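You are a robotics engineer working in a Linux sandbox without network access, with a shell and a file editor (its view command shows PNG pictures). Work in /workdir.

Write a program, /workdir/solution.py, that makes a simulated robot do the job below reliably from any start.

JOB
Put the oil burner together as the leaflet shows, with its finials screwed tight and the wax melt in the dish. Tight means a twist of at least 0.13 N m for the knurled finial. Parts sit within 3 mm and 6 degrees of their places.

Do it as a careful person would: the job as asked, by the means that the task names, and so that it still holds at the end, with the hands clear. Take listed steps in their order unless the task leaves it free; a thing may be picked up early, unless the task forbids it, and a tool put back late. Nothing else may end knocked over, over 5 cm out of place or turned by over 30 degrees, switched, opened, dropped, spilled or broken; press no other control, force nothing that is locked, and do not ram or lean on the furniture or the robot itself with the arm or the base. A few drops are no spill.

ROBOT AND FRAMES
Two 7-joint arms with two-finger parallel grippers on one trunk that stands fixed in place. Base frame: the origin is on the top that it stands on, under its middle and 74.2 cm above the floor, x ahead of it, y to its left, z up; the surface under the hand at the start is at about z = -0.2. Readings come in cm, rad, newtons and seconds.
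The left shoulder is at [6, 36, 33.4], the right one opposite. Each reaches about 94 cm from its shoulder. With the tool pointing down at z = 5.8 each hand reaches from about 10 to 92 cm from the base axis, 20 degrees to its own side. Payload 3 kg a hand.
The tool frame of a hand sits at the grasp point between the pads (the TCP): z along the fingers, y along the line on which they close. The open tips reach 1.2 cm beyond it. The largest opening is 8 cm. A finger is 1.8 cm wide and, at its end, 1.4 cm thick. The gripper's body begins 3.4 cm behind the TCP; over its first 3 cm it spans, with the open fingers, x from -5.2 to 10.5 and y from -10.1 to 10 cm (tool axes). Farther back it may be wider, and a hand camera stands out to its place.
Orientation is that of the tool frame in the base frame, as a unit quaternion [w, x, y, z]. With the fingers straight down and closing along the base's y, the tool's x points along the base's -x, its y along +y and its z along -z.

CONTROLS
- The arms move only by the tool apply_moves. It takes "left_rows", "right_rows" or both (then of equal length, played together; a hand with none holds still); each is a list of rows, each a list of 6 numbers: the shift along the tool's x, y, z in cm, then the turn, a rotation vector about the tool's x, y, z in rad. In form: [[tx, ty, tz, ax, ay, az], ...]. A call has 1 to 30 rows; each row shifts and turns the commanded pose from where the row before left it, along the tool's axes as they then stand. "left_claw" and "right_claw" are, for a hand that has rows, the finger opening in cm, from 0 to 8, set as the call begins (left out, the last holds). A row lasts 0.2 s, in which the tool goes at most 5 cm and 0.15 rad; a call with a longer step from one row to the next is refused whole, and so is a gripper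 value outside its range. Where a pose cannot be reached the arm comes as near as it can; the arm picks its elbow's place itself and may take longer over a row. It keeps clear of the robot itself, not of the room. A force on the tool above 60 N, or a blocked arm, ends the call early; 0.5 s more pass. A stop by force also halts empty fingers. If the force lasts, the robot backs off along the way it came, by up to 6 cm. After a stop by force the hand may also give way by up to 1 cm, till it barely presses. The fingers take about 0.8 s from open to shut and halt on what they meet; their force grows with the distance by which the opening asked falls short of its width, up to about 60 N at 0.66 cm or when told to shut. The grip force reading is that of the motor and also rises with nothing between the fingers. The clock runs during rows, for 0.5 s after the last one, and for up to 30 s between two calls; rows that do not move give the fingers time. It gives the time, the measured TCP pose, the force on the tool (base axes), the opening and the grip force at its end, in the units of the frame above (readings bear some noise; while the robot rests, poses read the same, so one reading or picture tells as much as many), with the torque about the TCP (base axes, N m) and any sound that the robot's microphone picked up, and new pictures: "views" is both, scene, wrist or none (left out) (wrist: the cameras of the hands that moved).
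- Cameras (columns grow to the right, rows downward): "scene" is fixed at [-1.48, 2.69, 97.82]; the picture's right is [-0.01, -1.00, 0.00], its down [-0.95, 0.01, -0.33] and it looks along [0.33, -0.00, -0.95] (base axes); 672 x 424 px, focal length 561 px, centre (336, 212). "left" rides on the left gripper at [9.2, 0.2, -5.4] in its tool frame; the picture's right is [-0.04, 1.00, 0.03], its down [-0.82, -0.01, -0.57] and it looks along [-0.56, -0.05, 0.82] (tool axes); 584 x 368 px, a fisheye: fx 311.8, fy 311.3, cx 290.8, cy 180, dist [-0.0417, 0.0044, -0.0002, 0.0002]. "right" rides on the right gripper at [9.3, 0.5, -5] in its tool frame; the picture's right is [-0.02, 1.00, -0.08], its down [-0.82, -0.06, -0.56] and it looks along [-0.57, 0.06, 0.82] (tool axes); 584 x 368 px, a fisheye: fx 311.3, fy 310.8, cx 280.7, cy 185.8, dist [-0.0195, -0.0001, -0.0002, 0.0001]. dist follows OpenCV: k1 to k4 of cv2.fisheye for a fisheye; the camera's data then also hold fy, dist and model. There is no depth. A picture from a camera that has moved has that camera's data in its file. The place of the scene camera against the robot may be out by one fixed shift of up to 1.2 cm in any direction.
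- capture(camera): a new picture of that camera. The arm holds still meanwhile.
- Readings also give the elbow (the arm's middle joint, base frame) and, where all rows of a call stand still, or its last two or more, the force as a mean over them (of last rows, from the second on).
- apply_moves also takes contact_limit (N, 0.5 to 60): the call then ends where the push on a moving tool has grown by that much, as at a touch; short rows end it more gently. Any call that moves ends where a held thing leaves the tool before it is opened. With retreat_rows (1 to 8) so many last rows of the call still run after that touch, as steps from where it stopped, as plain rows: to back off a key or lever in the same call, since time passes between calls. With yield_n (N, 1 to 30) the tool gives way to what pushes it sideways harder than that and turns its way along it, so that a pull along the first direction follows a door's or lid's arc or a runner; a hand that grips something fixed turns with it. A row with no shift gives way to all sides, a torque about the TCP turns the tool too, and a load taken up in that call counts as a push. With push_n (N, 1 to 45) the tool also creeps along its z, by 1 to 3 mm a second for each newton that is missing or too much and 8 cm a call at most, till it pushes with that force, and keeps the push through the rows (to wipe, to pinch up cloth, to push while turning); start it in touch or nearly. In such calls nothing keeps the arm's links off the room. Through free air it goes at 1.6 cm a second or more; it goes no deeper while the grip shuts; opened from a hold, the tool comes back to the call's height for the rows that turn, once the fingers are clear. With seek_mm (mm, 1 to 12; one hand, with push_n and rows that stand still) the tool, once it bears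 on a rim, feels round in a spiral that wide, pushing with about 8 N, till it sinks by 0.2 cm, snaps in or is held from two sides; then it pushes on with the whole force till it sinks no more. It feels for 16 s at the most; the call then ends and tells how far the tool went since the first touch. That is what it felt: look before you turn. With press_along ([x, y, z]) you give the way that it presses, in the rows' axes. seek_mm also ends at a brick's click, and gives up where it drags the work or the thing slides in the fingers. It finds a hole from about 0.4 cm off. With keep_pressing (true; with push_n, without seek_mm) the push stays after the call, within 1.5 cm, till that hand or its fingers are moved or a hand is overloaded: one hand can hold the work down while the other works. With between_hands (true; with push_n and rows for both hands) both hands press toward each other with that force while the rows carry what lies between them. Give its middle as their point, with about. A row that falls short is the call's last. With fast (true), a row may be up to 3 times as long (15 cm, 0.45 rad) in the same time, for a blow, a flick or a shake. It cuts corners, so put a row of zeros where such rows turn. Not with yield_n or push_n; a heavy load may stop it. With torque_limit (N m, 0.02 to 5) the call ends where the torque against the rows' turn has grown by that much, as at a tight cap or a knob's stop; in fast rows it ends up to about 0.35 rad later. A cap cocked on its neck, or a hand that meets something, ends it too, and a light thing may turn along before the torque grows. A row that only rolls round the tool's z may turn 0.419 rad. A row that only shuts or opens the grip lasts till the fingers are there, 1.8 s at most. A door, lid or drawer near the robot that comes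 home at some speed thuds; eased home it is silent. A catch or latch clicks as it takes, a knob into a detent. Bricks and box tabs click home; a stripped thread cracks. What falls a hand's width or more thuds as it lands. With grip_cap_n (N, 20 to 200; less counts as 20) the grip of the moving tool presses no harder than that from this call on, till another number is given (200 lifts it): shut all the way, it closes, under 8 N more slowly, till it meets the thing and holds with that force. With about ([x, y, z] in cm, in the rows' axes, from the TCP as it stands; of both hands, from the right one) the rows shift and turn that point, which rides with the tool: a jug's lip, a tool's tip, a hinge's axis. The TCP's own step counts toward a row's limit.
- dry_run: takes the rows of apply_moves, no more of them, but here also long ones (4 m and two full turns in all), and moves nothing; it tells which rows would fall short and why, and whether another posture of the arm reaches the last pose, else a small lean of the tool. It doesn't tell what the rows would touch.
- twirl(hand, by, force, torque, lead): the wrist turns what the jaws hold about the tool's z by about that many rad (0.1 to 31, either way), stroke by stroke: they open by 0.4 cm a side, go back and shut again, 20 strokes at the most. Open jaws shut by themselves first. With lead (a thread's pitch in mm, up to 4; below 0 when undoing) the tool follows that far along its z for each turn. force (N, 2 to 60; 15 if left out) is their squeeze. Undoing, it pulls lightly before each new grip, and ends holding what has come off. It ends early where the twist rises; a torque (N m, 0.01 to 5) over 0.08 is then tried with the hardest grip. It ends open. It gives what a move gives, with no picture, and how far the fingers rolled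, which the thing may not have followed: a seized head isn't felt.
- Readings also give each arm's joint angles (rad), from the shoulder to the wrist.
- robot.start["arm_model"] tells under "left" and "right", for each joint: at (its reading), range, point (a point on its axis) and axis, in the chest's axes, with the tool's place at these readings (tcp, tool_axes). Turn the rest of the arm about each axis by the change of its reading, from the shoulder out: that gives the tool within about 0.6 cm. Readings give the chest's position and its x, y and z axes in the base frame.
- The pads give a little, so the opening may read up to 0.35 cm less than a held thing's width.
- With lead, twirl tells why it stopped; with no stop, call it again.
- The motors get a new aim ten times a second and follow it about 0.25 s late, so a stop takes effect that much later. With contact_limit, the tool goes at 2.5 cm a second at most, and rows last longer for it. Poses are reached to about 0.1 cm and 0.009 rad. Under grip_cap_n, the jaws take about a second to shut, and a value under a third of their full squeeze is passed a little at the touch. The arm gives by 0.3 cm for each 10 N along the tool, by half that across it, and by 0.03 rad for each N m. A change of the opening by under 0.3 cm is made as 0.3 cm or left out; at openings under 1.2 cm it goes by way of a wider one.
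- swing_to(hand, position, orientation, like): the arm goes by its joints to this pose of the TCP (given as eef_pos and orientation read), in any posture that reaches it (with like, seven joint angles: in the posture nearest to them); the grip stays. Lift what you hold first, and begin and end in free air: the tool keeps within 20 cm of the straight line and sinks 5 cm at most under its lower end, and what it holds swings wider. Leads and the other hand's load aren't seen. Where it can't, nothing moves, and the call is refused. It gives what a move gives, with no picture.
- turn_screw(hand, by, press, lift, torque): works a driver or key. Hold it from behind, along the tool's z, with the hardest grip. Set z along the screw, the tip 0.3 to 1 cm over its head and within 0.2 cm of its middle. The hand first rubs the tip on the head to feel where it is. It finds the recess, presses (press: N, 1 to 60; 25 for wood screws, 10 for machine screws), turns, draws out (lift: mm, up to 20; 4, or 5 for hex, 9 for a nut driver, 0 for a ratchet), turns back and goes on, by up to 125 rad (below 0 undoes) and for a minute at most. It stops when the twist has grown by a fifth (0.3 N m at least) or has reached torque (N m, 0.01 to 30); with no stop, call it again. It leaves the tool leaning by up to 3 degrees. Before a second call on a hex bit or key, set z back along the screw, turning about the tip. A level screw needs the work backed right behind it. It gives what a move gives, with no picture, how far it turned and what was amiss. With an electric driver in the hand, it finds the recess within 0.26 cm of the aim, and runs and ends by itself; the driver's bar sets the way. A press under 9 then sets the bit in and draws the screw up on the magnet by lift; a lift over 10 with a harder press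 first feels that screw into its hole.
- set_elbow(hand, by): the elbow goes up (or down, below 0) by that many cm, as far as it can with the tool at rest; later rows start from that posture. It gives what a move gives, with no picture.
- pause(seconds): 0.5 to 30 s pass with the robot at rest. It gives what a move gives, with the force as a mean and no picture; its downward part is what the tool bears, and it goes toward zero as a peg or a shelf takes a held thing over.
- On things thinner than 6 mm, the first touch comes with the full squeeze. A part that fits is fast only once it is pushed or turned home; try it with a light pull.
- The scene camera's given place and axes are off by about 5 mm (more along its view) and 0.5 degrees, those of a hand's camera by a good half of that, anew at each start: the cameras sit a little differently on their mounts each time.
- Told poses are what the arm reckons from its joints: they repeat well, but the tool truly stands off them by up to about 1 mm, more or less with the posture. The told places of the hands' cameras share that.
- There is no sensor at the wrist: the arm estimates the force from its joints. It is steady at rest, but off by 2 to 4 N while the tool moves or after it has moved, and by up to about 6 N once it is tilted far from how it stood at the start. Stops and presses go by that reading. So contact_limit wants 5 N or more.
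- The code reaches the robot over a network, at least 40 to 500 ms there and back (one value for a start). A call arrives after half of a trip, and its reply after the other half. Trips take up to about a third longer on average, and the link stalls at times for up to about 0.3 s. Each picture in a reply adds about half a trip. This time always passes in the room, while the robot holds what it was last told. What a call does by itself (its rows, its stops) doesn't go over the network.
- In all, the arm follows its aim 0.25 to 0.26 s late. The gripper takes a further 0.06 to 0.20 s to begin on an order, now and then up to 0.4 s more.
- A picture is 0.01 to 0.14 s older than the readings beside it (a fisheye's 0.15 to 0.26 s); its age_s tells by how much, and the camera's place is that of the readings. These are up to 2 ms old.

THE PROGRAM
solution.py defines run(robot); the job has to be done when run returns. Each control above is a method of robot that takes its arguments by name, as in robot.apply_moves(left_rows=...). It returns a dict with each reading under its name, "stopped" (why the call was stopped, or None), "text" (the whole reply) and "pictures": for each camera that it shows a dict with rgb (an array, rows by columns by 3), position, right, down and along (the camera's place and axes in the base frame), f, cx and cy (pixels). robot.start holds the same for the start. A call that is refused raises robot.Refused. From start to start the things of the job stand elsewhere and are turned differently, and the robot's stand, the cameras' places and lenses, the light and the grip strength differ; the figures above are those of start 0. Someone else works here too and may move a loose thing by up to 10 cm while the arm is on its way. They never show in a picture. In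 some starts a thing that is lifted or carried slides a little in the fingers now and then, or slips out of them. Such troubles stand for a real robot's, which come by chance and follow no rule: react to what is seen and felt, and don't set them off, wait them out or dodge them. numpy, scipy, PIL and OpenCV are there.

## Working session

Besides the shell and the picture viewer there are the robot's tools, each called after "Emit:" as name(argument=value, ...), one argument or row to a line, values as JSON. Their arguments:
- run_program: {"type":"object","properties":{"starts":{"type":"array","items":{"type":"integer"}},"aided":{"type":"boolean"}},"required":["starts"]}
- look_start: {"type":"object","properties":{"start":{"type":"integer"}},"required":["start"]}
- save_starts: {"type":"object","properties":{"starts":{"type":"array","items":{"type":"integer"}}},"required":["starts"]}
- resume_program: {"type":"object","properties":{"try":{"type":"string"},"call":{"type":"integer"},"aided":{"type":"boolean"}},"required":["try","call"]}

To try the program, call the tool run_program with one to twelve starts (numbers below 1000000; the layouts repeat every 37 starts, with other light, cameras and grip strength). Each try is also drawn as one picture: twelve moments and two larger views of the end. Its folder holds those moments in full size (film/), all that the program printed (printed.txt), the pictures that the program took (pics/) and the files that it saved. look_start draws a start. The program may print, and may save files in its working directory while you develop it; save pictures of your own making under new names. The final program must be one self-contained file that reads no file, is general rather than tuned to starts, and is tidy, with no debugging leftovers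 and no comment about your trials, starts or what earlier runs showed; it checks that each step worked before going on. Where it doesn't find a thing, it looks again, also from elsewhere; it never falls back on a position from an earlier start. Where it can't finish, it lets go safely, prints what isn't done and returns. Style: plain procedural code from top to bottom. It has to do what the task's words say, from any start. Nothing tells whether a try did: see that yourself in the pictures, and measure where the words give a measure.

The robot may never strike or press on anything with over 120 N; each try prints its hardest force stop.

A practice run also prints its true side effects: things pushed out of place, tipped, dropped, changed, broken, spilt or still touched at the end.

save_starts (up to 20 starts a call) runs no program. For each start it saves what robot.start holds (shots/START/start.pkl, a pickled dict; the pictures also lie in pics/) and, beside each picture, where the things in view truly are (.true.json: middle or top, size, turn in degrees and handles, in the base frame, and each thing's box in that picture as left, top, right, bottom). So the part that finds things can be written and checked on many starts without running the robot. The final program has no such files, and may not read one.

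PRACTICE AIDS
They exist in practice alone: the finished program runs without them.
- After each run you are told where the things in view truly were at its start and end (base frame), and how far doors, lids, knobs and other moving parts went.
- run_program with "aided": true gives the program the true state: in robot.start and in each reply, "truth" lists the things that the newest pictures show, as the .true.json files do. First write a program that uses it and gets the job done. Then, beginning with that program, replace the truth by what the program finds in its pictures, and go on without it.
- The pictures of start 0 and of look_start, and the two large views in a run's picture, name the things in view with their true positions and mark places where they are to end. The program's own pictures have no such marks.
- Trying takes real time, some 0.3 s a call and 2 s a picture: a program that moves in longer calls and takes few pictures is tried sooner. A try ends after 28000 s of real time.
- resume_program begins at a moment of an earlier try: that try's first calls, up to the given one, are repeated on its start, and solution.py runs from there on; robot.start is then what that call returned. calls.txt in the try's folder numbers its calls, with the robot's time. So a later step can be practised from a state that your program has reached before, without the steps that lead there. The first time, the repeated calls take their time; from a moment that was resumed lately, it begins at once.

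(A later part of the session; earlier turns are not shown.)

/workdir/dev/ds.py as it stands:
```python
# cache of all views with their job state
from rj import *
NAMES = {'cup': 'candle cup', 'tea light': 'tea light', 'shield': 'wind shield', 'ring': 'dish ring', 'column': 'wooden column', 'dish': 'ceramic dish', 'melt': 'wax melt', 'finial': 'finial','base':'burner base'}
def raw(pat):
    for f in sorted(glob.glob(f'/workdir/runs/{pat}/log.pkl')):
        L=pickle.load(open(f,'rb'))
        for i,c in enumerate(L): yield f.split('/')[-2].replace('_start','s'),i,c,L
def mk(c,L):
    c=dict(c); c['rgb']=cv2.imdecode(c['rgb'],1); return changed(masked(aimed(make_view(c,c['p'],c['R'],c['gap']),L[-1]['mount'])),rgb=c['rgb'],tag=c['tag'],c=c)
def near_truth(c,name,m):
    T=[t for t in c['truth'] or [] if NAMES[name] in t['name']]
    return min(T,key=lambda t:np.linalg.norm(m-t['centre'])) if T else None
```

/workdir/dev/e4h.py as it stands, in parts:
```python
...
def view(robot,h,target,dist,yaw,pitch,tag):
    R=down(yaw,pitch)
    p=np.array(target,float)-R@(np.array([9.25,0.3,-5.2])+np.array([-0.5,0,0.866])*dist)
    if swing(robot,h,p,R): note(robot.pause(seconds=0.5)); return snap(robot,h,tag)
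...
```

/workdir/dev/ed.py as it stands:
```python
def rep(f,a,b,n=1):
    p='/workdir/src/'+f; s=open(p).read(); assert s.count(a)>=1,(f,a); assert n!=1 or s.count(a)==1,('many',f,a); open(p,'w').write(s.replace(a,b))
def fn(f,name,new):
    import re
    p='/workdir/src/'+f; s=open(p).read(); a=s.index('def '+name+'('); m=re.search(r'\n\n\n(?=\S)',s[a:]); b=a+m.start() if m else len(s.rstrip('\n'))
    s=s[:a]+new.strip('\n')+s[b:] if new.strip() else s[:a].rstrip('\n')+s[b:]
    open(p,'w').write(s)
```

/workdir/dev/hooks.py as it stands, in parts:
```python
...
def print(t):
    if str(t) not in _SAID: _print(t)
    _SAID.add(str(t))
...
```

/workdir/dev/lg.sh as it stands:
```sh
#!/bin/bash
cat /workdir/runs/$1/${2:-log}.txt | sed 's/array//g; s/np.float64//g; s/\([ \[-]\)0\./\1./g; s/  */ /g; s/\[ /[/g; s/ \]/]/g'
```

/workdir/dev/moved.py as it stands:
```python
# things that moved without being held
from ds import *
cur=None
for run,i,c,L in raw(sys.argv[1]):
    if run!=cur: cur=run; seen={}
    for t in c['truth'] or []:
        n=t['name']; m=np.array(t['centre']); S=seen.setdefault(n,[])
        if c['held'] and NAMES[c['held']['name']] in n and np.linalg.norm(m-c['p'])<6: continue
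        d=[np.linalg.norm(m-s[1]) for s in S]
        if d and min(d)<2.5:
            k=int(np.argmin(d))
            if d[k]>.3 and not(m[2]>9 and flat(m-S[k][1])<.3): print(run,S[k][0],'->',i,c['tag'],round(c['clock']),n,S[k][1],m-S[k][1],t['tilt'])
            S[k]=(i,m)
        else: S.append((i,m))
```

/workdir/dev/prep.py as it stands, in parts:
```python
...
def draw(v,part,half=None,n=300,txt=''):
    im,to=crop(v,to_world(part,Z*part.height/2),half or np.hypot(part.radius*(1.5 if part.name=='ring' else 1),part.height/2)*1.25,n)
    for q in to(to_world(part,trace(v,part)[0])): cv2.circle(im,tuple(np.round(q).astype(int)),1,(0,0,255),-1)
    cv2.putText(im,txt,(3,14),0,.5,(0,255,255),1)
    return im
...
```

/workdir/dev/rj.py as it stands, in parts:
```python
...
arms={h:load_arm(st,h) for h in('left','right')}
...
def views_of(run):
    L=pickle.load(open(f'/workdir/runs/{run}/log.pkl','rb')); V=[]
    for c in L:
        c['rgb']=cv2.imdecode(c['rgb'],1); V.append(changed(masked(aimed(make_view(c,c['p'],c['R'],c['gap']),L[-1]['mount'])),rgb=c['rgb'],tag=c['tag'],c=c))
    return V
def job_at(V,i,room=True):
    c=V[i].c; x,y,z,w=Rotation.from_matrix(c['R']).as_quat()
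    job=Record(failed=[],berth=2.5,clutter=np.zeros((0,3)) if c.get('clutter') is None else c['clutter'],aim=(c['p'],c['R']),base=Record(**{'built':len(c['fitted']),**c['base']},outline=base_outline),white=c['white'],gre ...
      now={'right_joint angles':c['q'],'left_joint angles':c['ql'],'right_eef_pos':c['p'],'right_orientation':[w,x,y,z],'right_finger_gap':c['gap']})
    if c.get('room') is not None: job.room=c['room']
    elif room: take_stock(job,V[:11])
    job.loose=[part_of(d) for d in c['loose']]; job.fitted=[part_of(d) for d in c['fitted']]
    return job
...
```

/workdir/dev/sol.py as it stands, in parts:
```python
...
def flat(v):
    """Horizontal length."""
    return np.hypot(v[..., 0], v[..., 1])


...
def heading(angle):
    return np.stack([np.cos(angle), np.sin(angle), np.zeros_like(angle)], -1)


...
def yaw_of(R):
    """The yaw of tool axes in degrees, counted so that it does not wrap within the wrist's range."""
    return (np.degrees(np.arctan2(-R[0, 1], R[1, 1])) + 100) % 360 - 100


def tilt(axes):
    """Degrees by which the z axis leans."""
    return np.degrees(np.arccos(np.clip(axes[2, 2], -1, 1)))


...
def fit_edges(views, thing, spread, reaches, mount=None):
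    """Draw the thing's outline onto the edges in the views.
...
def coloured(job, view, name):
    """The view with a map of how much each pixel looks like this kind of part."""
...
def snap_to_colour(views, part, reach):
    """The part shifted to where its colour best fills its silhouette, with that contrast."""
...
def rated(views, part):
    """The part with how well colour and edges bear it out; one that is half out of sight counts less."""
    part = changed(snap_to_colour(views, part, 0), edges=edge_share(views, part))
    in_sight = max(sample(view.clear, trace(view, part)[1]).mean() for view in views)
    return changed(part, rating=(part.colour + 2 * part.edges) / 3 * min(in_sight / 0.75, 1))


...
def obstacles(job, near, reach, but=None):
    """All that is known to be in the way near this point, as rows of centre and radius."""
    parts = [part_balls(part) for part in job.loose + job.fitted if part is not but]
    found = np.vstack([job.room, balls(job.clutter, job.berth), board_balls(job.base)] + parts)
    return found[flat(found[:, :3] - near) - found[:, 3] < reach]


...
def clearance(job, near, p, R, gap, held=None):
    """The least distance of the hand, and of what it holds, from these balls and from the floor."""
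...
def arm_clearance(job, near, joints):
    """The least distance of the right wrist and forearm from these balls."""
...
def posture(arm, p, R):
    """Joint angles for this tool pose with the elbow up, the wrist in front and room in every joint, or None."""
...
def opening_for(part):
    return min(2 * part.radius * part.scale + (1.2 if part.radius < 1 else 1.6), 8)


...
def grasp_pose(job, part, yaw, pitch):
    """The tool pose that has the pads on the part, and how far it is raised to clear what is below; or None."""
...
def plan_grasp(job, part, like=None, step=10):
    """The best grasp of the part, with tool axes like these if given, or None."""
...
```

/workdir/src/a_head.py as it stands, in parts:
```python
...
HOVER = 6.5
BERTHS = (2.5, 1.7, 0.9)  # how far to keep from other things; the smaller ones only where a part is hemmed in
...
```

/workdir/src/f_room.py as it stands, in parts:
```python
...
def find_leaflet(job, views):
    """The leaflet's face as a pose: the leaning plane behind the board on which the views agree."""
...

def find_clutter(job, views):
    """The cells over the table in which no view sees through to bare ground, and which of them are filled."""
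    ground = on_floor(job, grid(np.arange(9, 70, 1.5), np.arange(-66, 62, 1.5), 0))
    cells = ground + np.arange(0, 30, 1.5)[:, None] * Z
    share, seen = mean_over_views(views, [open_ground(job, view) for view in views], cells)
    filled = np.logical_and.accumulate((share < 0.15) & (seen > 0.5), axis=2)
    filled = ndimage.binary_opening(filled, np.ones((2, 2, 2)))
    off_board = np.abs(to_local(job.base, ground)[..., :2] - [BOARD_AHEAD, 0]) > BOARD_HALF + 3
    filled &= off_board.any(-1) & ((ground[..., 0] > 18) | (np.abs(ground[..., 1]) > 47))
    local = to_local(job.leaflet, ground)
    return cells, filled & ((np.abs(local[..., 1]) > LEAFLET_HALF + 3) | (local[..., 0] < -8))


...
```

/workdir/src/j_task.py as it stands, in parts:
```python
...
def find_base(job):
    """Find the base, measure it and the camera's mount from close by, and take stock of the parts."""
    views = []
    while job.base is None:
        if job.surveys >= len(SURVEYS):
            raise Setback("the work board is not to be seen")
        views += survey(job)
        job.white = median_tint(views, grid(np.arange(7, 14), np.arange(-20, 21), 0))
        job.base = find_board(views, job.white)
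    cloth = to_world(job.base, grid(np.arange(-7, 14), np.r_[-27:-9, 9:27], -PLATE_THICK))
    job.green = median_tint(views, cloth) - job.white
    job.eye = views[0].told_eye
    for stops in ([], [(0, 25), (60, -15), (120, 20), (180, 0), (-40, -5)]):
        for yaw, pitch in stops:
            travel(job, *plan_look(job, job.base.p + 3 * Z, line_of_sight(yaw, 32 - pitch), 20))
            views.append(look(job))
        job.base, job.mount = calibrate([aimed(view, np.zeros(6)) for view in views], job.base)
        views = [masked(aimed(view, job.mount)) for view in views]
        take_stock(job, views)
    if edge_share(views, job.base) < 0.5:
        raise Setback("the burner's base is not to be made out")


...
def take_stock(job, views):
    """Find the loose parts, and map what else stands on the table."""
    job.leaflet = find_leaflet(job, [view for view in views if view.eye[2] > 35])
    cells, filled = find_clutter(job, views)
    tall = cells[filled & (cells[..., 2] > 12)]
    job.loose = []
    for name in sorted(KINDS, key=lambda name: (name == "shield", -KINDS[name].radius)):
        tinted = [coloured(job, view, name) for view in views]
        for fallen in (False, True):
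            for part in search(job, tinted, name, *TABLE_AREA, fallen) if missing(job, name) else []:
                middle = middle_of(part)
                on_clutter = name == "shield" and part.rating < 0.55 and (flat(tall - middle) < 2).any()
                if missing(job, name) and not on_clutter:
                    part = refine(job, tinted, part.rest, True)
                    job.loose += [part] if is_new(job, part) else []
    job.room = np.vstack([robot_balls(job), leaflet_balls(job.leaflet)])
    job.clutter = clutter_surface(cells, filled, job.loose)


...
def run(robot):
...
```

```bash
cd /workdir/dev; cat > cm.py <<'E'
from rj import *
def show(job,x0=9,x1=56,y0=-43.5,y1=-67):
    H={}
    for x,y,z in job.clutter: H[x,y]=max(H.get((x,y),0),z)
    for y in np.arange(y0,y1,-1.5): print(f'{y:6}',''.join(f'{H[x,y]:3.0f}' if (x,y) in H else '  .' for x in np.arange(x0,x1,1.5)))
def table(job,part,step=10):
  near=obstacles(job,part.p,40,but=part); foot=flat(near[:,:3]-arms['right'].point[0])<1
  for yaw in range(-90,270,step):
    row=[]
    for pitch in range(-70,71,step):
        g=grasp_pose(job,part,yaw,pitch)
        if g is None: continue
        p,R,l=g; q=posture(arms['right'],p,R)
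        if q is None: continue
        c=min(clearance(job,near[foot],p-b*R[:,2],R,opening_for(part)) for b in(0,3,6.5)); c2=min(clearance(job,near[~foot],p-b*R[:,2],R,opening_for(part)) for b in(0,3,6.5))
        if c>-.5 and c2>-.5: row.append(f"{pitch}:{c:.1f}/{c2:.1f}/a{arm_clearance(job,near,q):.1f}/q4={q[3]:.2f},q7={q[6]:.1f}{'' if posture(arms['right'],p-HOVER*R[:,2],R) is not None else 'X'}")
    if row: print(yaw,*row)
E
cat > x.py <<'E'
from cm import *
V=views_of('027_start73'); job=job_at(V,len(V)-1); show(job); job.berth=.9
table(job,[p for p in job.loose if p.name=='shield'][0])
V=views_of('027_start41'); job=job_at(V,len(V)-1); show(job,42,70,-4.5,-33); job.berth=.9
f=[p for p in job.loose if p.name=='finial'][0]; print(f.p,tilt(f.R)); table(job,f)
e=job.room[job.room[:,3]==.45]; print(e[[0,49,50,99]]); print([t for t in V[0].c['truth'] if 'leaf' in t['name'] or 'bulb' in t['name']])
cv2.imwrite('/tmp/a.png',np.hstack([V[-2].rgb,V[-1].rgb])[...,::-1])
E
python3 x.py | cut -c1-420
```

```text
 -43.5   .  .  .  .  .  .  .  .  .  .  .  .  .  .  .  .  .  .  .  .  .  .  .  .  .  .  .  .  .  .  .  .
 -45.0   .  .  .  .  .  .  .  .  .  .  .  .  .  .  .  .  .  .  .  .  .  .  .  .  .  .  .  .  .  .  .  .
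 -46.5   .  .  .  .  .  .  .  .  .  .  .  .  .  .  .  .  .  .  .  .  .  .  .  .  . 10 10 10 10 10 10  .
 -48.0   .  .  .  .  .  .  .  .  .  .  .  .  .  .  .  .  .  .  .  .  .  . 18 18 16 13 10 10 10 10 10  .
 -49.5   .  .  .  .  .  .  .  .  .  .  .  .  .  .  .  .  .  .  .  . 21 21 18 18 16 13 10 10 10 10 10 10
 -51.0   .  .  .  .  .  .  .  .  .  .  .  .  .  .  .  .  .  .  . 16 27 27 27 18 15 13 10 10 10 10 10 10
 -52.5   .  .  .  .  .  .  .  .  .  .  .  .  .  .  .  .  .  .  . 16 27 27 27 27 16 15 10 10 10 10 10 10
 -54.0   .  .  .  .  .  .  .  .  .  .  .  .  .  .  .  .  .  .  .  . 27 27 27 27 27 27 13 10 10 10 10 10
 -55.5   .  .  .  .  .  .  .  .  .  .  .  .  .  .  .  .  .  .  .  .  . 27 27 27 27 27 27 10 10 10 10 10
 -57.0   .  .  .  .  .  .  .  .  .  .  .  .  .  .  .  .  .  .  .  .  . 27 27 27 27 27 27 10 10 10 10 10
 -58.5   .  .  .  .  .  .  .  .  .  .  .  .  .  .  .  .  .  .  .  .  . 27 27 27 27 27 27 10 10 10 10  .
 -60.0   .  .  .  .  .  .  .  .  .  .  .  .  .  .  .  .  .  .  .  .  . 27 27 27 27 27 27 10  .  .  .  .
 -61.5   .  .  .  .  .  .  .  .  .  .  .  .  .  .  .  .  .  .  .  .  . 27 27 27 27 27 27  .  .  .  .  .
 -63.0   .  .  .  .  .  .  .  .  .  .  .  .  .  .  .  .  .  .  .  .  .  . 25 25 27 27 27 25  .  .  .  .
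 -64.5  21 22 22 22 24 24 24 24 24 24 24 24  .  .  .  .  .  .  .  .  .  . 25 25 25 25 25 25  .  .  .  .
 -66.0  21 22 22 22 24 24 24 24 24 24 24 24  .  .  .  .  .  .  .  .  .  . 24 24 24 24 25 25  .  .  .  .
-20 30:1.4/-0.1/a2.4/q4=3.01,q7=0.2
-10 40:2.6/0.5/a3.2/q4=2.98,q7=-0.0 50:3.2/0.3/a-0.1/q4=2.87,q7=-0.0
0 40:0.9/2.4/a3.0/q4=3.00,q7=-0.0 50:1.6/0.8/a-0.4/q4=2.90,q7=-0.0
10 50:-0.1/0.3/a0.3/q4=2.94,q7=-0.0
160 -30:3.6/-0.1/a2.4/q4=3.01,q7=-2.9
170 -50:0.3/0.3/a-0.1/q4=2.87,q7=-3.2 -40:2.4/0.5/a3.2/q4=2.98,q7=-3.2 -30:1.9/0.8/a3.6/q4=3.01,q7=-2.9
180 -50:0.3/0.3/a-0.4/q4=2.90,q7=-3.2 -40:0.9/2.4/a3.0/q4=3.00,q7=-3.2
190 -50:-0.1/0.3/a0.3/q4=2.94,q7=-3.2
  -4.5   .  .  .  .  .  .  .  .  .  .  .  .  .  .  .  .  .  .  .
  -6.0   .  .  .  .  .  .  .  .  .  .  .  .  .  .  .  .  .  .  .
  -7.5   .  .  .  .  .  .  .  .  .  .  .  .  .  .  .  .  .  .  .
  -9.0   .  .  .  .  .  .  .  .  .  .  .  .  .  .  .  .  .  .  .
 -10.5   .  .  .  .  .  .  .  .  .  .  .  .  .  .  .  .  .  .  .
 -12.0   .  .  .  .  .  .  .  .  .  .  .  .  .  .  .  .  .  .  .
 -13.5   .  .  .  .  .  .  .  .  .  .  .  .  .  .  .  .  .  .  .
 -15.0   .  .  .  .  .  .  .  .  .  .  .  .  .  .  .  .  .  .  .
 -16.5   .  .  .  .  .  .  .  .  .  .  .  .  .  . 10 10 10  .  .
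 -18.0   .  .  .  .  .  .  .  .  .  .  .  .  . 10 10 10 10  .  .
 -19.5   .  .  .  .  .  .  .  .  .  .  .  .  . 10 10 10 10  .  .
 -21.0   .  .  .  .  .  .  .  .  .  .  .  .  . 10 10  .  .  .  .
 -22.5   .  .  .  .  .  .  .  .  .  .  .  .  .  .  .  .  .  .  .
 -24.0   .  .  .  .  .  .  .  .  .  .  .  .  .  .  .  .  .  .  .
 -25.5   .  .  .  .  .  .  .  .  .  .  .  .  .  .  .  .  .  .  .
 -27.0   .  .  .  .  .  .  .  .  .  .  .  .  .  .  .  .  .  .  .
 -28.5   .  .  .  .  .  .  .  .  .  .  .  .  .  .  .  .  .  .  .
 -30.0   .  .  .  .  .  .  .  .  .  .  .  .  .  .  .  .  .  .  .
 -31.5   .  .  .  .  .  .  .  .  .  .  .  .  .  .  .  .  .  .  .
[ 52.19 -13.52  -0.07] 0.0
-90 10:3.8/-0.2/a4.3/q4=2.32,q7=1.5
-80 10:3.8/-0.3/a3.8/q4=2.30,q7=1.4
50 -30:0.6/-0.4/a7.6/q4=2.45,q7=-0.1 -20:2.7/-0.3/a8.4/q4=2.42,q7=-0.0
60 -30:1.4/-0.1/a7.6/q4=2.37,q7=0.0 -20:3.3/-0.4/a8.0/q4=2.27,q7=-1.9
90 -10:3.8/-0.2/a4.3/q4=2.32,q7=-1.6
100 -10:3.8/-0.3/a3.8/q4=2.30,q7=-1.8
[[ 51.11 -11.39  -0.16   0.45]
 [ 64.57 -10.35  26.34   0.45]
 [ 47.86  30.49  -0.16   0.45]
 [ 61.33  31.53  26.34   0.45]]
[{'name': 'light bulb', 'centre': [61.7, -19.0, 5.2], 'size': [6.0, 6.0, 10.4], 'yaw': -177.0, 'tilt': 0, 'foot_top_z': [0.0, 10.4]}, {'name': 'oil burner leaflet', 'centre': [58.5, 12.0, 13.3], 'size': [42.0, 19.3, 26.5], 'yaw': -85.0, 'tilt': 0, 'foot_top_z': [0.0, 26.5]}]
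```

```bash
cd /workdir/dev; cat > x.py <<'E'
from cm import *
V=views_of('027_start73'); job=job_at(V,len(V)-1); job.berth=.9
part=[p for p in job.loose if p.name=='shield'][0]
for k in range(3):
    g=plan_grasp(job,part); print(g.poses[0][0],yaw_of(g.poses[0][1]),tilt(-g.poses[0][1]),g.room,g.cost); job.failed.append(job.chosen)
for yaw,pitch in((0,40),(-10,40),(170,-30),(-30,40),(-60,30)):
    p,R,l=grasp_pose(job,part,yaw,pitch); near=obstacles(job,part.p,40,but=part)
    print(yaw,pitch,[(round(clearance(job,near,p-b*R[:,2],R,opening_for(part)),2),posture(arms['right'],p-b*R[:,2],R)) for b in(0,6.5)])
    i=np.argmin([clearance(job,n[None],p,R,opening_for(part)) for n in near]); print(near[i])
E
python3 x.py | cut -c1-420; ./lg.sh 027_start73 | grep GRASP | tail -7 | cut -c1-150
```

```text
[ 14.5  -51.11   4.41] 169.98635019573828 29.999999999999964 0.8380889393894703 9.83052424031868
[ 14.5  -51.11   4.41] 169.98635019573828 29.999999999999964 0.8380889393894703 17.83052424031868
[ 14.5  -51.11   4.41] 169.98635019573828 29.999999999999964 0.8380889393894703 25.83052424031868
0 40 [(np.float64(0.93), array([-0.77,  0.1 , -0.  ,  3.  , -0.74,  0.73, -0.04])), (np.float64(2.41), array([-0.53, -0.09, -0.08,  2.96, -0.48,  0.93, -0.18]))]
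[  5.98 -36.01   6.     9.9 ]
-10 40 [(np.float64(1.32), array([-0.85,  0.11,  0.03,  2.98, -0.61,  0.74, -0.04])), (np.float64(0.54), array([-1.01, -0.06,  0.34,  2.92, -0.36,  0.95, -0.18]))]
[ 19.5 -64.5  10.2   0.9]
170 -30 [(np.float64(1.46), array([-2.51,  0.46,  1.36,  3.01, -1.21,  0.94, -2.88])), (np.float64(0.84), array([ 0.27, -0.5 , -1.22,  3.  , -0.89,  1.08, -3.02]))]
[ 19.5 -64.5  11.7   0.9]
-30 40 [(np.float64(0.07), array([-0.88,  0.13, -0.02,  2.94, -0.35,  0.76, -0.04])), (np.float64(-1.34), array([ 0.01, -0.02, -0.84,  2.86, -0.25,  0.99, -0.09]))]
[ 16.5 -64.5  10.2   0.9]
-60 30 [(np.float64(-0.91), array([-2.55,  0.28,  1.25,  3.01, -0.6 ,  0.68,  0.39])), (np.float64(-2.32), array([-0.99, -0.16, -0.07,  2.97, -0.02,  0.86,  0.01]))]
[ 16.5 -64.5  16.2   0.9]
352 GRASP shield[14.37 -51.14 2.26] t0 c0.86 e0.73 err[-.03 -.04 -.04] T0 direct False room .79 tilt 30.00 cost 74.08
371 GRASP shield[14.38 -51.13 2.26] t0 c0.86 e0.73 err[-.02 -.03 -.04] T0 direct False room .79 tilt 30.00 cost 82.05
390 GRASP shield[14.4 -51.14 2.26] t0 c0.85 e0.72 err[-. -.04 -.04] T0 direct False room .79 tilt 30.00 cost 90.06
409 GRASP shield[14.38 -51.13 2.26] t0 c0.86 e0.72 err[-.02 -.03 -.04] T0 direct False room .80 tilt 30.00 cost 98.02
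428 GRASP shield[14.38 -51.13 2.26] t0 c0.86 e0.71 err[-.02 -.03 -.04] T0 direct False room .80 tilt 30.00 cost 106.02
447 GRASP shield[14.4 -51.14 2.26] t0 c0.85 e0.71 err[. -.04 -.04] T0 direct False room .79 tilt 30.00 cost 114.07
466 GRASP shield[14.38 -51.12 2.26] t0 c0.86 e0.71 err[-.02 -.02 -.04] T0 direct False room .80 tilt 30.00 cost 122.00
```

```bash
cd /workdir/dev; cat > l1.py <<'E'
import pickle,glob,sys,numpy as np
np.set_printoptions(precision=1,suppress=True)
o=[]
for r in sorted(glob.glob('../runs/'+sys.argv[1])):
    L=pickle.load(open(r+'/log.pkl','rb')); T=[t for c in L for t in c['truth'] or [] if 'leaf' in t['name']][0]
    a=np.radians((T['yaw']+45)%90-45); R=np.array([[np.cos(a),-np.sin(a)],[np.sin(a),np.cos(a)]]); corner=np.array(T['centre'][:2])+R@[-9.65,-21]
    s=[]
    for c in L:
        if c['room'] is None: continue
        e=c['room'][c['room'][:,3]==.45]; d=str((e[0,:2]-corner)@R)
        if not s or s[-1]!=d: s.append(d)
    o.append(r[8:].replace('start','')+' '+''.join(s))
print('; '.join(o))
E
python3 l1.py '02[567]_*'
```

```text
025_11 [ 0.4 -0.2][0.4 0.3]; 025_12 [-0.1 -0.1][0.2 0.2]; 025_14 [0.2 0. ][-0.   0.1]; 025_21 [0.6 0.2][ 0.  -0.2][-0.  -0.2][ 0.4 -0. ][0.1 0.4][ 0.1 -0.1][ 0.8 -0.1]; 025_22 [-0.3 -0.3][ 0.1 -0.1]; 025_24 [ 0.1 -0.2][ 0.3 -0.2]; 025_26 [ 0.4 -0.3][0.8 0.2][0.2 0. ][0.4 0.2]; 025_27 [-0.3  0.4][0.  0.2]; 025_28 [0.1 0.3][0.6 0.3][0.6 0. ][0.6 0.2][0.5 0.1][0.  0.2]; 025_40 [ 0.1 -0.2][0.4 0. ]; 025_6 [0.2 0.2][0.4 0.3]; 025_8 [0.6 0. ][0.5 0.2]; 026_29 [ 0.2 -0. ][0.  0.1]; 026_31 [-0.3 -0.5][0.1 0.1]; 026_34 [0.5 0.3][0.8 0.3]; 026_35 [-0.2 -0. ][0.6 0. ][ 0.4 -0. ]; 026_36 [ 0.1 -0.1][0.  0.1]; 026_37 [-0.  -0.1][0.6 0.2]; 026_41 [-0.2  0.4][0.6 0.2][ 0.1 -8.2][-0.1  0.2][ 0.2 -1.5][-0.1  0.3][ 0.1 -8.1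][-0.1  0.3][ 0.2 -1.5][-0.1  0.3][ 0.2 -1.5][0.6 0.1][ 0.1 -8.3][0.2 0.3][ 0.2 -1.5][0.6 0.1][ 0.1 -8.1][0.2 0.3][ 0.1 -8.3][-0.1  0.3]; 026_47 [-0.1  0. ][0.2 0.2]; 026_48 [ 0.7 -0.1][0.4 0.3]; 026_50 [ 0.2 -0.3][0.6 0.3]; 026_67 [ 0.4 -0. ][-0.  0.]; 026_92 [-0.2 -0.1][ 0.5 -0. ][0.6 0. ]; 027_31 [-0.2 -0.4][0.1 0.1]; 027_35 [-0.1 -0. ][0.1 0.2]; 027_36 [0.1 0.1][-0.   0.1]; 027_39 [0.3 0.3][0.2 0.1]; 027_41 [-0.2  0.4][0.1 0.2][ 0.  -8.2][-0.1  0. ][ 0.3 -1.7]; 027_50 [ 0.2 -0.5][0.7 0.3]; 027_53 [-0.2 -0. ][0.3 0.1][ 0.3 -0. ][0.2 0. ]; 027_54 [0.1 0.4][0.4 0.4][0.4 0.2]; 027_72 [0.2 0.3][0.3 0.1]; 027_73 [-0.3 -0.2][-0.   0.3]
```

View /tmp/a.png

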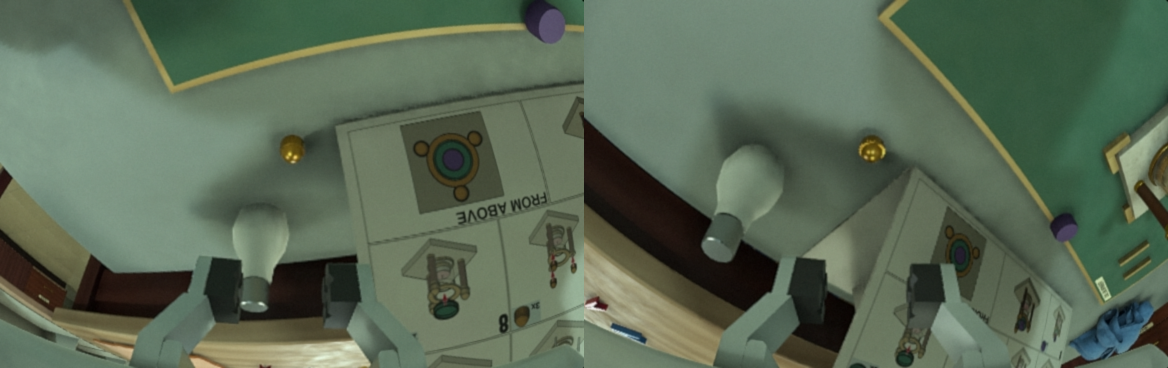

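```bash
cd /workdir/dev; cat > x.py <<'E'
from ed import *
rep('j_task.py','''    job.leaflet = find_leaflet(job, [view for view in views if view.eye[2] > 35])
''','')
rep('j_task.py','''        take_stock(job, views)
    if edge''','''        job.leaflet = find_leaflet(job, [view for view in views if view.eye[2] > 35])
        take_stock(job, views)
    if edge''')
rep('f_room.py','''def find_clutter(job, views):''','''def past_the_edge(ground, is_open):
    """How far these ground points lie beyond the table's right edge, the line along which open ground ends."""
    outward = heading(np.radians(np.arange(-99, -80)))
    reach = ground[is_open] @ outward.T
    best = np.exp((reach - reach.max(0)) / 3).sum(0).argmax()
    return ground @ outward[best] - reach[:, best].max()


def find_clutter(job, views):''')
rep('f_room.py','''    filled = ndimage.binary_opening(filled, np.ones((2, 2, 2)))
''','''    beyond = past_the_edge(ground, share[..., :1] > 0.5)
    filled = ndimage.binary_opening(filled & ((beyond <= 0) | (beyond > 8)), np.ones((2, 2, 2)))
''')
E
python3 x.py; cat > x.py <<'E'
from cm import *
for run in('027_start73','027_start54','027_start35','027_start41'):
    V=views_of(run); job=job_at(V,11); job.leaflet=find_leaflet(job,[v for v in V[:11] if v.eye[2]>35]); take_stock(job,V[:11]); print(run)
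    if run[-2:]!='41': show(job,9,66,-39 if run[-1]=='4' else -45,-58 if run[-1]=='4' else -67)
    J=job_at(V,len(V)-1); J.room=job.room; J.clutter=job.clutter
    if run[-2:] in('73','41'):
      part=[p for p in J.loose if p.name==('shield' if run[-1]=='3' else 'finial')][0]
      for J.berth in BERTHS:
        g=plan_grasp(J,part); print(g and (g.poses[0][0],yaw_of(g.poses[0][1]),tilt(-g.poses[0][1]),g.room,g.cost))
E
python3 x.py | cut -c1-200
```

```text
027_start73
 -45.0   .  .  .  .  .  .  .  .  .  .  .  .  .  .  .  .  .  .  .  .  .  .  .  .  .  .  .  .  .  .  .  .  .  .  .  .  .  .
 -46.5   .  .  .  .  .  .  .  .  .  .  .  .  .  .  .  .  .  .  .  .  .  .  .  .  . 10 10 10 10 10 10  .  .  .  .  .  .  .
 -48.0   .  .  .  .  .  .  .  .  .  .  .  .  .  .  .  .  .  .  .  .  .  . 18 18 16 13 10 10 10 10 10  .  .  .  .  .  .  .
 -49.5   .  .  .  .  .  .  .  .  .  .  .  .  .  .  .  .  .  .  .  . 21 21 18 18 16 13 10 10 10 10 10 10  .  .  .  .  .  .
 -51.0   .  .  .  .  .  .  .  .  .  .  .  .  .  .  .  .  .  .  . 16 27 27 27 18 15 13 10 10 10 10 10 10  .  .  .  .  .  .
 -52.5   .  .  .  .  .  .  .  .  .  .  .  .  .  .  .  .  .  .  . 16 27 27 27 27 16 15 10 10 10 10 10 10 10  .  .  .  .  .
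 -54.0   .  .  .  .  .  .  .  .  .  .  .  .  .  .  .  .  .  .  .  . 27 27 27 27 27 27 13 10 10 10 10 10 10 10  .  .  .  .
 -55.5   .  .  .  .  .  .  .  .  .  .  .  .  .  .  .  .  .  .  .  .  . 27 27 27 27 27 27 10 10 10 10 10 10 10  .  .  .  .
 -57.0   .  .  .  .  .  .  .  .  .  .  .  .  .  .  .  .  .  .  .  .  . 27 27 27 27 27 27 10 10 10 10 10 10  .  .  .  .  .
 -58.5   .  .  .  .  .  .  .  .  .  .  .  .  .  .  .  .  .  .  .  .  . 27 27 27 27 27 27 10 10 10 10  .  .  .  .  .  .  .
 -60.0   .  .  .  .  .  .  .  .  .  .  .  .  .  .  .  .  .  .  .  .  . 27 27 27 27 27 27 10  .  .  .  .  .  .  .  .  .  .
 -61.5   .  .  .  .  .  .  .  .  .  .  .  .  .  .  .  .  .  .  .  .  . 27 27 27 27 27 27  .  .  .  .  .  .  .  .  .  .  .
 -63.0   .  .  .  .  .  .  .  .  .  .  .  .  .  .  .  .  .  .  .  .  .  . 25 25 27 27 27 25  .  .  .  .  .  .  .  .  .  .
 -64.5   .  .  .  .  .  .  .  .  .  .  .  .  .  .  .  .  .  .  .  .  .  . 25 25 25 25 25 25  .  .  .  .  .  .  .  .  .  .
 -66.0   .  .  .  .  .  .  .  .  .  .  .  .  .  .  .  .  .  .  .  .  .  .  .  .  .  .  .  .  .  .  .  .  .  .  .  .  .  .
(array([ 14.51, -51.22,   4.44]), np.float64(-50.013649804261725), np.float64(39.99999999999999), 1.5, np.float64(5.424339709901933))
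(array([ 14.51, -51.22,   4.44]), np.float64(-50.013649804261725), np.float64(39.99999999999999), 1.5, np.float64(5.424339709901933))
(array([ 14.51, -51.22,   4.44]), np.float64(-50.013649804261725), np.float64(39.99999999999999), 1.5, np.float64(5.424339709901933))
027_start54
 -39.0   .  .  .  .  .  .  .  .  .  .  .  .  .  .  .  .  .  .  .  .  .  .  .  .  .  .  .  .  .  .  .  .  .  .  .  .  .  .
 -40.5   .  .  .  .  .  .  .  .  .  .  .  .  .  .  .  .  .  .  .  .  .  .  .  .  .  .  .  .  .  .  .  .  .  .  .  .  .  .
 -42.0   .  .  .  .  .  .  .  .  .  .  .  .  .  .  .  .  .  .  .  .  .  .  .  .  .  .  .  .  .  .  .  .  .  .  .  .  .  .
 -43.5   .  .  .  .  .  .  .  .  .  .  .  .  .  .  .  .  .  .  .  .  .  .  .  .  .  .  .  .  .  .  .  .  .  .  .  .  .  .
 -45.0   .  .  .  .  .  .  .  .  .  .  .  .  .  .  .  .  .  .  .  .  .  .  .  .  .  .  .  .  .  .  .  .  .  .  .  .  .  .
 -46.5   .  .  .  .  .  .  .  .  .  .  .  .  .  .  .  .  .  .  .  .  .  .  .  .  .  .  .  .  .  .  .  .  .  .  .  .  .  .
 -48.0   .  .  .  .  .  .  .  .  .  .  .  .  .  .  .  .  .  .  .  .  .  .  .  .  .  .  .  .  .  .  .  .  .  .  .  .  .  .
 -49.5   .  .  .  .  .  .  .  .  .  .  .  .  .  .  .  .  .  .  .  .  .  .  .  .  .  .  .  .  .  .  .  .  .  .  .  .  .  .
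 -51.0   .  .  .  .  .  .  .  .  .  .  .  .  .  .  .  .  .  .  .  .  .  .  .  .  .  .  .  .  .  .  .  .  .  .  .  .  .  .
 -52.5   .  .  .  .  .  .  .  .  .  .  .  .  .  .  .  .  .  .  .  .  .  .  . 27 27 27 27 27 27 27 15 13 13 13 12 13 13 13
 -54.0  13 18 24 27 27 27 27 27 27 27 27 27 27 27 27 27 27 27 27 27 27 27 27 27 27 27 27 27 27 27 27 13 13 13 12 13 13 13
 -55.5  13 19 25 27 27 27 27 27 27 27 27 27 27 27 27 27 27 27 27 27 27 27 27 27 27 27 27 27 27 27 27 27 12 12 12 12 12 13
 -57.0  15 21 25 25 27 27 27 27 27 27 27 27 27 27 27 27 27 27 27 27 27 27 27 27 27 27 27 27 27 27 27 27 27 12 10 10 10 12
027_start35
 -45.0   .  .  .  .  .  .  .  .  .  .  .  .  .  .  .  .  .  .  .  .  .  .  .  .  .  . 25 25 23 23 26 26 23 22 20 19 17 16
 -46.5   .  .  .  .  .  .  .  .  .  .  .  .  .  .  .  .  .  .  .  .  .  .  .  .  .  . 22 22 20 20 19 19 22 22 20 19 17 16
 -48.0   .  . 10 10 10 10  .  .  .  .  .  .  .  . 14 14 14 10  .  .  .  .  .  .  .  .  . 17 17 17 16 16 14 16 19 19 17 16
 -49.5  13 13 10 10 10 10  .  .  .  .  .  .  . 11 16 16 14 10 10  .  .  .  .  .  .  .  .  .  . 13 13 13 11 11 11 13 16 16
 -51.0  14 14 10 10 10  .  .  .  .  .  .  .  . 11 16 16 14 10 10  .  .  .  .  .  .  .  .  .  .  .  .  . 10 10 10 11 11 13
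 -52.5  14 14 10  .  .  .  .  .  .  .  .  .  . 10 14 14 13 10  .  .  .  .  .  .  .  .  .  .  .  .  .  .  .  . 10 10 10 11
 -54.0  14 14  .  .  .  .  .  .  .  .  .  .  .  . 10 10 10  .  .  .  .  .  .  .  .  .  .  .  .  .  .  .  .  . 10 10 10 10
 -55.5   .  .  .  .  .  .  .  .  .  .  .  .  .  . 10 10 10  .  .  .  .  .  .  .  .  .  .  .  .  .  .  .  .  .  . 10 10 10
 -57.0   .  .  .  .  .  .  .  .  .  .  .  .  .  .  .  .  .  .  .  .  .  .  .  .  .  .  .  .  .  .  .  .  .  .  . 10 10 10
 -58.5   .  .  .  .  .  .  .  .  .  .  .  .  .  .  .  .  .  .  .  .  .  .  .  .  .  .  .  .  .  .  . 10 10 10 10 10 10 10
 -60.0   .  .  .  .  .  .  .  .  .  .  .  .  .  .  .  .  .  .  .  .  .  .  .  .  .  . 23 23  .  . 25 25 25 10 10 10 10 10
 -61.5   .  .  .  .  .  .  .  .  .  .  .  .  .  .  .  .  .  .  .  .  .  .  .  .  .  . 23 23 22  . 25 25 25 25 10 10 10 10
 -63.0   .  .  .  .  .  .  .  .  .  .  .  .  .  .  .  .  .  .  .  .  .  .  .  .  .  . 22 22 22  . 23 23 25 25 23 10 10 10
 -64.5   .  .  .  .  .  .  .  .  .  .  .  .  .  .  .  .  .  .  .  .  .  .  .  .  .  . 20 20 20 20 22 22 23 23 23 22 22 10
 -66.0   .  .  .  .  .  .  .  .  .  .  .  .  .  .  .  .  .  .  .  .  .  .  .  .  .  . 19 19 19 20 20 20 22 22 22 22 22 10
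027_start41
(array([ 52.14, -13.55,   1.55]), np.float64(29.96518655984363), np.float64(20.00000000000001), np.float64(0.43920525128572435), np.float64(5.729808780555946))
(array([ 52.14, -13.55,   1.55]), np.float64(29.96518655984363), np.float64(20.00000000000001), np.float64(0.43920525128572435), np.float64(5.729808780555946))
(array([ 52.14, -13.56,   1.55]), np.float64(39.96518655984363), np.float64(20.00000000000001), np.float64(0.5327740222286506), np.float64(5.152003734951479))
```

```bash
cd /workdir/dev; cat > x.py <<'E'
from rj import *
ims=[]
for run,i,k in(('027_start41',35,'column'),('027_start53',60,'finial')):
    V=views_of(run)
    for j in(i-1,i,i+7): print(run,j,V[j].p,[(t['centre'],t['tilt']) for t in V[j].c['truth'] if k in t['name']])
    print([q['p'] for q in V[i].c['loose'] if q['name']==k]); ims.append(V[i].rgb)
cv2.imwrite('/tmp/a.png',np.hstack(ims)[...,::-1])
E
python3 x.py | cut -c1-250; python3 moved.py '027_*' | cut -c1-250 | head -30
```

```text
027_start41 34 [22.95 21.55 13.41] [([23.1, 21.4, 4.4], 0), ([25.0, 23.6, 4.4], 0), ([22.5, 32.1, 4.4], 0)]
027_start41 35 [23.22 21.34 13.64] [([23.1, 21.4, 4.4], 0), ([25.0, 23.6, 4.4], 0), ([22.5, 32.1, 4.4], 0)]
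027_start41 42 [25.17 23.32 13.44] [([23.1, 21.4, 4.4], 0), ([25.0, 23.6, 4.4], 0), ([22.5, 32.1, 4.4], 0)]
[array([22.52, 31.92,  0.77]), array([23.21, 21.36,  0.77]), array([24.99, 23.45,  0.77])]
027_start53 59 [31.69 -8.58 17.89] [([45.9, -10.2, 0.8], 118), ([36.3, -40.9, 0.8], 90), ([31.7, -8.7, 10.9], 0)]
027_start53 60 [ 38.12 -41.29  10.11] [([45.9, -10.2, 0.8], 118), ([36.3, -40.9, 0.8], 90), ([31.7, -8.7, 10.9], 0)]
027_start53 67 [ 38.71 -40.45  13.35] [([45.9, -10.2, 0.8], 118), ([36.3, -40.9, 0.8], 90), ([31.7, -8.7, 10.9], 0)]
[array([ 36.3 , -40.83,  -0.17]), array([45.05, -9.78,  1.34])]
027s31 42 -> 43 close_in 407 brass dish ring [36.7 20.   1.3] [0.  0.3 0. ] 0
027s39 43 -> 44 close_in 407 brass dish ring [36.3 19.7  1.5] [0.  0.3 0. ] 0
027s41 55 -> 56 close_in 440 brass dish ring [34.4 26.5  2. ] [0.  0.3 0. ] 0
027s53 72 -> 74 close_in 784 knurled finial [41.4 -3.7  1.7] [-1.   0.9  0.1] 0
027s53 84 -> 89 close_in 1101 knurled finial [40.4 -6.4  1.7] [-0.4  0.3  0.1] 0
```

```bash
cd /workdir/dev; ./lg.sh 027_start53 | sed -n '/sight #60/,/^1200 /p' | grep -v "^ [dm]\|base True\|stop\|lower" | cut -c1-170 | head -50; cat > x.py <<'E'
from rj import *
ims=[]
for run,i,k,n in(('027_start41',35,'column',1),('027_start53',60,'finial',0)):
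    V=views_of(run); job=job_at(V,i); part=[q for q in job.loose if q.name==k][n]; view=coloured(job,V[i],k)
    s=snap_to_colour([view], part, 0.45); still,_=fit_edges([view], s, [0.2, 0.2, 0, 0, 0, 0.1, 0], (5, 3, 2)); still=rated([view],still); r=rated([view],part)
    print(part.p,tilt(part.R),r.colour,r.edges,r.rating,still.p,still.colour,still.edges,still.rating); ims+=[draw(view,part),draw(view,still)]
cv2.imwrite('/tmp/a.png',np.hstack(ims))
E
python3 x.py
```

```text
648 sight #60 None
648 SETBACK close_in the finial is no longer where it was
672 stock #67 [27.16 -8.36 2.19] 1.00 [-.34 -.06 .12 . . .] 
 finial[36.35 -41.07 .68] t128 c0.93 e0.60 err[.05 -.17 -.12] T90 
 finial[45.93 -10.25 .81] t115 c0.95 e0.66 err[.03 -.05 .01] T118
689 sight #67 finial[36.12 -40.74 .9] t0 c0.64 e0.32 err[-.18 .16 .1] T90
703 sight #68 finial[36.2 -41.1 .62] t129 c0.46 e0.57 err[-.1 -.2 -.18] T90
708 sight #69 finial[36.3 -40.93 .82] t93 c0.83 e0.66 err[. -.03 .02] T90
708 GRASP finial[36.28 -40.94 .81] t92 c0.80 e0.57 err[-.02 -.04 .01] T90 direct False room 1.50 tilt 10.11 cost 15.48
715 held 1.88 finial[36.27 -40.93 .81] t92 c0.80 e0.57 err[-.03 -.03 .01] T90
726 grip #70 [. . .] [. . .] finial[41.23 -3.82 5.65] t90 c0.80 e0.57 err[.03 -.02 -.05] T88
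736 ASIDE finial[41.39 -3.76 1.71] t90 c0.80 e0.57 err[-.01 -.06 .01] T90
742 sight #71 finial[41.43 -3.74 1.71] t90 c0.85 e0.50 err[.03 -.04 .01] T90
748 sight #72 finial[41.3 -3.53 1.45] t85 c0.85 e0.68 err[-.1 .17 -.25] T90
748 GRASP finial[41.47 -3.66 1.71] t90 c0.91 e0.59 err[.07 .04 .01] T90 direct False room 1.25 tilt .16 cost 11.81
756 held 1.82 finial[41.46 -3.68 1.71] t90 c0.91 e0.59 err[.06 .02 .01] T91
767 grip #73 [. . .] [. . .] finial[40.33 -3.84 6.18] t35 c0.91 e0.59 err[.03 .06 -.02] T36
776 ASIDE finial[40.44 -3.21 1.75] t0 c0.91 e0.59 err[.04 -.41 -.05] T0
784 sight #74 finial[40.5 -2.8 1.75] t0 c0.82 e0.61 err[.1 . -.05] T0
787 sight #75 finial[40.32 -2.79 1.6] t126 c0.78 e0.57 err[-.08 .01 -.2] T0
787 GRASP finial[40.43 -2.82 1.75] t0 c0.91 e0.64 err[.03 -.02 -.05] T0 direct True room 1.50 tilt .00 cost .58
795 held 1.82 finial[40.43 -2.82 1.75] t0 c0.91 e0.64 err[.03 -.02 -.05] T0
803 grip #76 [. . .] [. . .] finial[25.19 -4.25 13.6] t0 c0.91 e0.64 err[-.01 .05 -.1] T0
811 SEAT #77 (True, ([-.02, .01, .48]), 'finial[25.14 -4.23 11.36] t0 c0.62 e0.59 err[.04 .07 -.24] T0')
983 SCREWED
984 SEAT #78 (True, ([. , -. , .02]), 'finial[25.18 -4.28 10.9] t0 c0.58 e0.58 err[-.02 .02 .] T0')
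988 sight #79 finial[45.97 -10.25 .81] t115 c0.80 e0.56 err[.07 -.05 .01] T118
993 sight #80 finial[45.62 -9.59 .89] t125 c0.52 e0.43 err[-.28 .61 .09] T118
995 sight #81 finial[45.8 -10.29 .84] t124 c0.83 e0.64 err[-.1 -.09 .04] T118
995 GRASP finial[45.81 -10.28 .88] t121 c0.84 e0.67 err[-.09 -.08 .08] T118 direct False room .43 tilt .00 cost 19.46
1003 held 1.82 finial[45.8 -10.29 .9] t0 c0.84 e0.67 err[-.1 .01 .1] T118
1008 grip #82 [. . .] [. . .] finial[40.35 -6.34 5.74] t0 c0.84 e0.67 err[-.15 .06 .04] T118
1018 ASIDE finial[40.28 -6.28 1.75] t0 c0.84 e0.67 err[-.12 .12 .05] T118
1024 sight #83 finial[40.11 -6.48 1.75] t0 c0.63 e0.40 err[-.29 -.08 .05] T118
1036 sight #84 finial[40.4 -6.38 1.71] t121 c0.84 e0.59 err[. .02 .01] T118
1036 GRASP finial[40.45 -6.36 1.73] t120 c0.89 e0.59 err[.05 .04 .03] T118 direct False room 1.50 tilt .32 cost 13.82
1043 held 1.82 finial[40.45 -6.39 1.76] t120 c0.89 e0.59 err[.05 .01 .06] T118
1053 grip #85 [. . .] [. . .] finial[39.19 -9.95 5.73] t90 c0.89 e0.59 err[.09 .05 .03] T88
1062 ASIDE finial[39.21 -9.89 1.79] t90 c0.89 e0.59 err[.01 .01 .09] T90
1067 sight #86 finial[39.12 -9.88 1.79] t90 c0.85 e0.54 err[-.08 .02 .09] T90
1071 sight #87 finial[39.1 -9.92 1.79] t90 c0.83 e0.60 err[-.1 -.02 .09] T90
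1071 GRASP finial[39.12 -9.89 1.79] t90 c0.90 e0.54 err[-.08 .01 .09] T90 direct False room 1.50 tilt 9.79 cost 14.47
1078 held 1.88 finial[39.16 -9.91 1.79] t90 c0.90 e0.54 err[.06 -.01 .09] T90
1085 grip #88 [. . .] [. . .] finial[40.24 -6.91 6.27] t35 c0.90 e0.54 err[.04 .09 .07] T35
1094 ASIDE finial[40.28 -6.28 1.75] t0 c0.90 e0.54 err[.28 -.18 -.05] T0
1101 sight #89 finial[39.97 -6.04 1.75] t0 c0.84 e0.64 err[-.03 .06 -.05] T0
1105 sight #90 finial[40.01 -6.05 1.75] t0 c0.83 e0.75 err[.01 .05 -.05] T0
1105 GRASP finial[40.01 -6.04 1.75] t0 c0.89 e0.69 err[.01 .06 -.05] T0 direct True room 1.50 tilt .00 cost .04
1113 held 1.95 finial[39.98 -6.07 1.8] t0 c0.89 e0.69 err[-.02 .03 -.1] T0
1119 grip #91 [. . .] [. . .] finial[24.65 -12.14 13.63] t0 c0.89 e0.69 err[-.05 .06 -.07] T0
[23.21 21.36  0.77] 0.0 0.10492736023741883 0.3958504376406187 0.2988760785062188 [23.62 21.5   0.77] 0.35313588922674005 0.1935755732120853 0.24676234521697019
[ 36.3  -40.83  -0.17] 0.0 0.32535378592354913 0.21389617381462875 0.2510487111842689 [ 36.12 -40.31  -0.17] 0.3874308003319634 0.3474703773567072 0.36079051834845927
```

```bash
cd /workdir/dev; ./lg.sh 027_start53 trace | awk '$2>811 && $2<985' | grep 'twirl\|torque_limit' | sed 's/q\[[^]]*\]//' | cut -c1-420; echo; grep -h twirl ../runs/027_*/trace.txt | sed "s/.*'by': \([0-9.]*\), 'force': 40, 'torque': \([0-9.]\{3,4\}\).*g[0-9.]* \[/\1 \2 /; s/[0-9]*\.[0-9]* rad/X rad/; s/in [0-9]* strokes*//; s/[0-9]\.[0-9]* N m/N/g" | cut -c1-200 | sort | uniq -c | sort -rn | head -12
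```

```text
383 823.9 screw_down/roll_to 13[. . .08 . . 4.97] {'torque_limit': .35} p[25.18 -4.3 11.34]  F[-3.4 -5.9 10.5] M[-.13 .16 -.19] g1.85 []
388 836.0 screw_down/roll_to 13[. . .08 . . 4.81] {'torque_limit': .35} p[25.14 -4.22 11.29]  F[-3.1 -1.9 4.4] M[-.33 .12 -.03] g1.85 []
393 846.2 screw_down/roll_to 13[. . .08 . . 4.83] {'torque_limit': .35} p[25.18 -4.23 11.36]  F[-4.1 -3.8 10.3] M[-.36 .01 -.03] g1.85 []
398 856.8 screw_down/roll_to 13[. . .08 . . 4.82] {'torque_limit': .35} p[25.22 -4.33 11.4]  F[-3.1 -5.5 9.7] M[-.26 .19 -.07] g1.85 []
403 867.4 screw_down/roll_to 13[. . .08 . . 4.83] {'torque_limit': .35} p[25.14 -4.26 11.33]  F[-3.6 -6. 11.] M[-.3 .16 .03] g1.85 []
408 880.7 screw_down/roll_to 13[. . .08 . . 4.87] {'torque_limit': .35} p[25.14 -4.24 11.29]  F[-.7 .2 2.4] M[-.31 .06 -.13] g1.85 [] STOP stopped in row 13 (right hand): the torque grew by the amount asked; t
413 890.4 screw_down/roll_to 13[. . .08 . . 4.93] {'torque_limit': .35} p[25.16 -4.28 11.39]  F[-.7 . 2.3] M[-.39 .2 -.12] g1.82 []
418 905.0 screw_down/tighten twirl 1[0 0 0 0 0 0] {'hand': 'right', 'by': 4, 'force': 40, 'torque': .27, 'lead': 1.0} p[25.19 -4.28 11.41]  F[1.6 1.2 1.] M[-.38 .35 -.17] g3.1 ['fingers rolled: 3.997', 'strokes: 2']
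422 919.1 screw_down/tighten twirl 1[0 0 0 0 0 0] {'hand': 'right', 'by': 4, 'force': 40, 'torque': .27, 'lead': 1.0} p[25.14 -4.45 11.5]  F[-.7 1.5 1.7] M[-.26 .14 -.02] g3.04 ['fingers rolled: 3.997', 'strokes: 2']
426 949.5 screw_down/tighten twirl 1[0 0 0 0 0 0] {'hand': 'right', 'by': 4, 'force': 40, 'torque': .27, 'lead': 1.0} p[25.2 -4.37 11.51]  F[. .1 .7] M[-.27 .15 .] g2.9 ['fingers rolled: 3.997', 'strokes: 4']
430 965.5 screw_down/tighten twirl 1[0 0 0 0 0 0] {'hand': 'right', 'by': 4, 'force': 40, 'torque': .22, 'lead': 1.0} p[25.16 -4.22 11.4]  F[-.1 .7 .8] M[-.33 .14 -.14] g3.1 ['fingers rolled: .401', 'strokes: 2', 'stopped: the twist at the wrist rose to the torque asked for'] STOP the twist at the wrist rose to the torque asked for
434 981.4 screw_down/tighten twirl 1[0 0 0 0 0 0] {'hand': 'right', 'by': .6, 'force': 40, 'torque': .27, 'lead': 1.0} p[25.19 -4.32 11.38]  F[-.5 1.5 1.1] M[-.41 -.06 -.09] g3.1 ['fingers rolled: .332', 'strokes: 2', 'stopped: the twist at the wrist rose to the torque asked for'] STOP the twist at the wrist rose to the torque asked for

     12 4 0.27 'fingers rolled: 3.997', 'strokes: 3']
      8 4 0.27 'fingers rolled: 3.997', 'strokes: 2']
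      8 0.6 0.32 'fingers rolled: 0.017', 'strokes: 2', 'stopped: the twist at the wrist rose to the torque asked for'] STOP the twist at the wrist rose to the torque asked for
      5 0.6 0.32 'fingers rolled: 0.332', 'strokes: 2', 'stopped: the twist at the wrist rose to the torque asked for'] STOP the twist at the wrist rose to the torque asked for
      3 4 0.27 'fingers rolled: 0.035', 'strokes: 2', 'stopped: the twist at the wrist rose to the torque asked for'] STOP the twist at the wrist rose to the torque asked for
      3 0.6 0.32 'fingers rolled: 0.593', 'strokes: 1']
      2 4 0.27 'fingers rolled: 3.683', 'strokes: 4', 'stopped: the twist at the wrist rose to the torque asked for'] STOP the twist at the wrist rose to the torque asked for
      2 4 0.27 'fingers rolled: 3.211', 'strokes: 3', 'stopped: the twist at the wrist rose to the torque asked for'] STOP the twist at the wrist rose to the torque asked for
      2 0.6 0.32 'fingers rolled: 0.314', 'strokes: 2', 'stopped: the twist at the wrist rose to the torque asked for'] STOP the twist at the wrist rose to the torque asked for
      2 0.6 0.32 'fingers rolled: 0.262', 'strokes: 2', 'stopped: the twist at the wrist rose to the torque asked for'] STOP the twist at the wrist rose to the torque asked for
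      2 0.6 0.32 'fingers rolled: 0.035', 'strokes: 2', 'stopped: the twist at the wrist rose to the torque asked for'] STOP the twist at the wrist rose to the torque asked for
      1 4 0.27 'fingers rolled: 3.997', 'strokes: 4']
```

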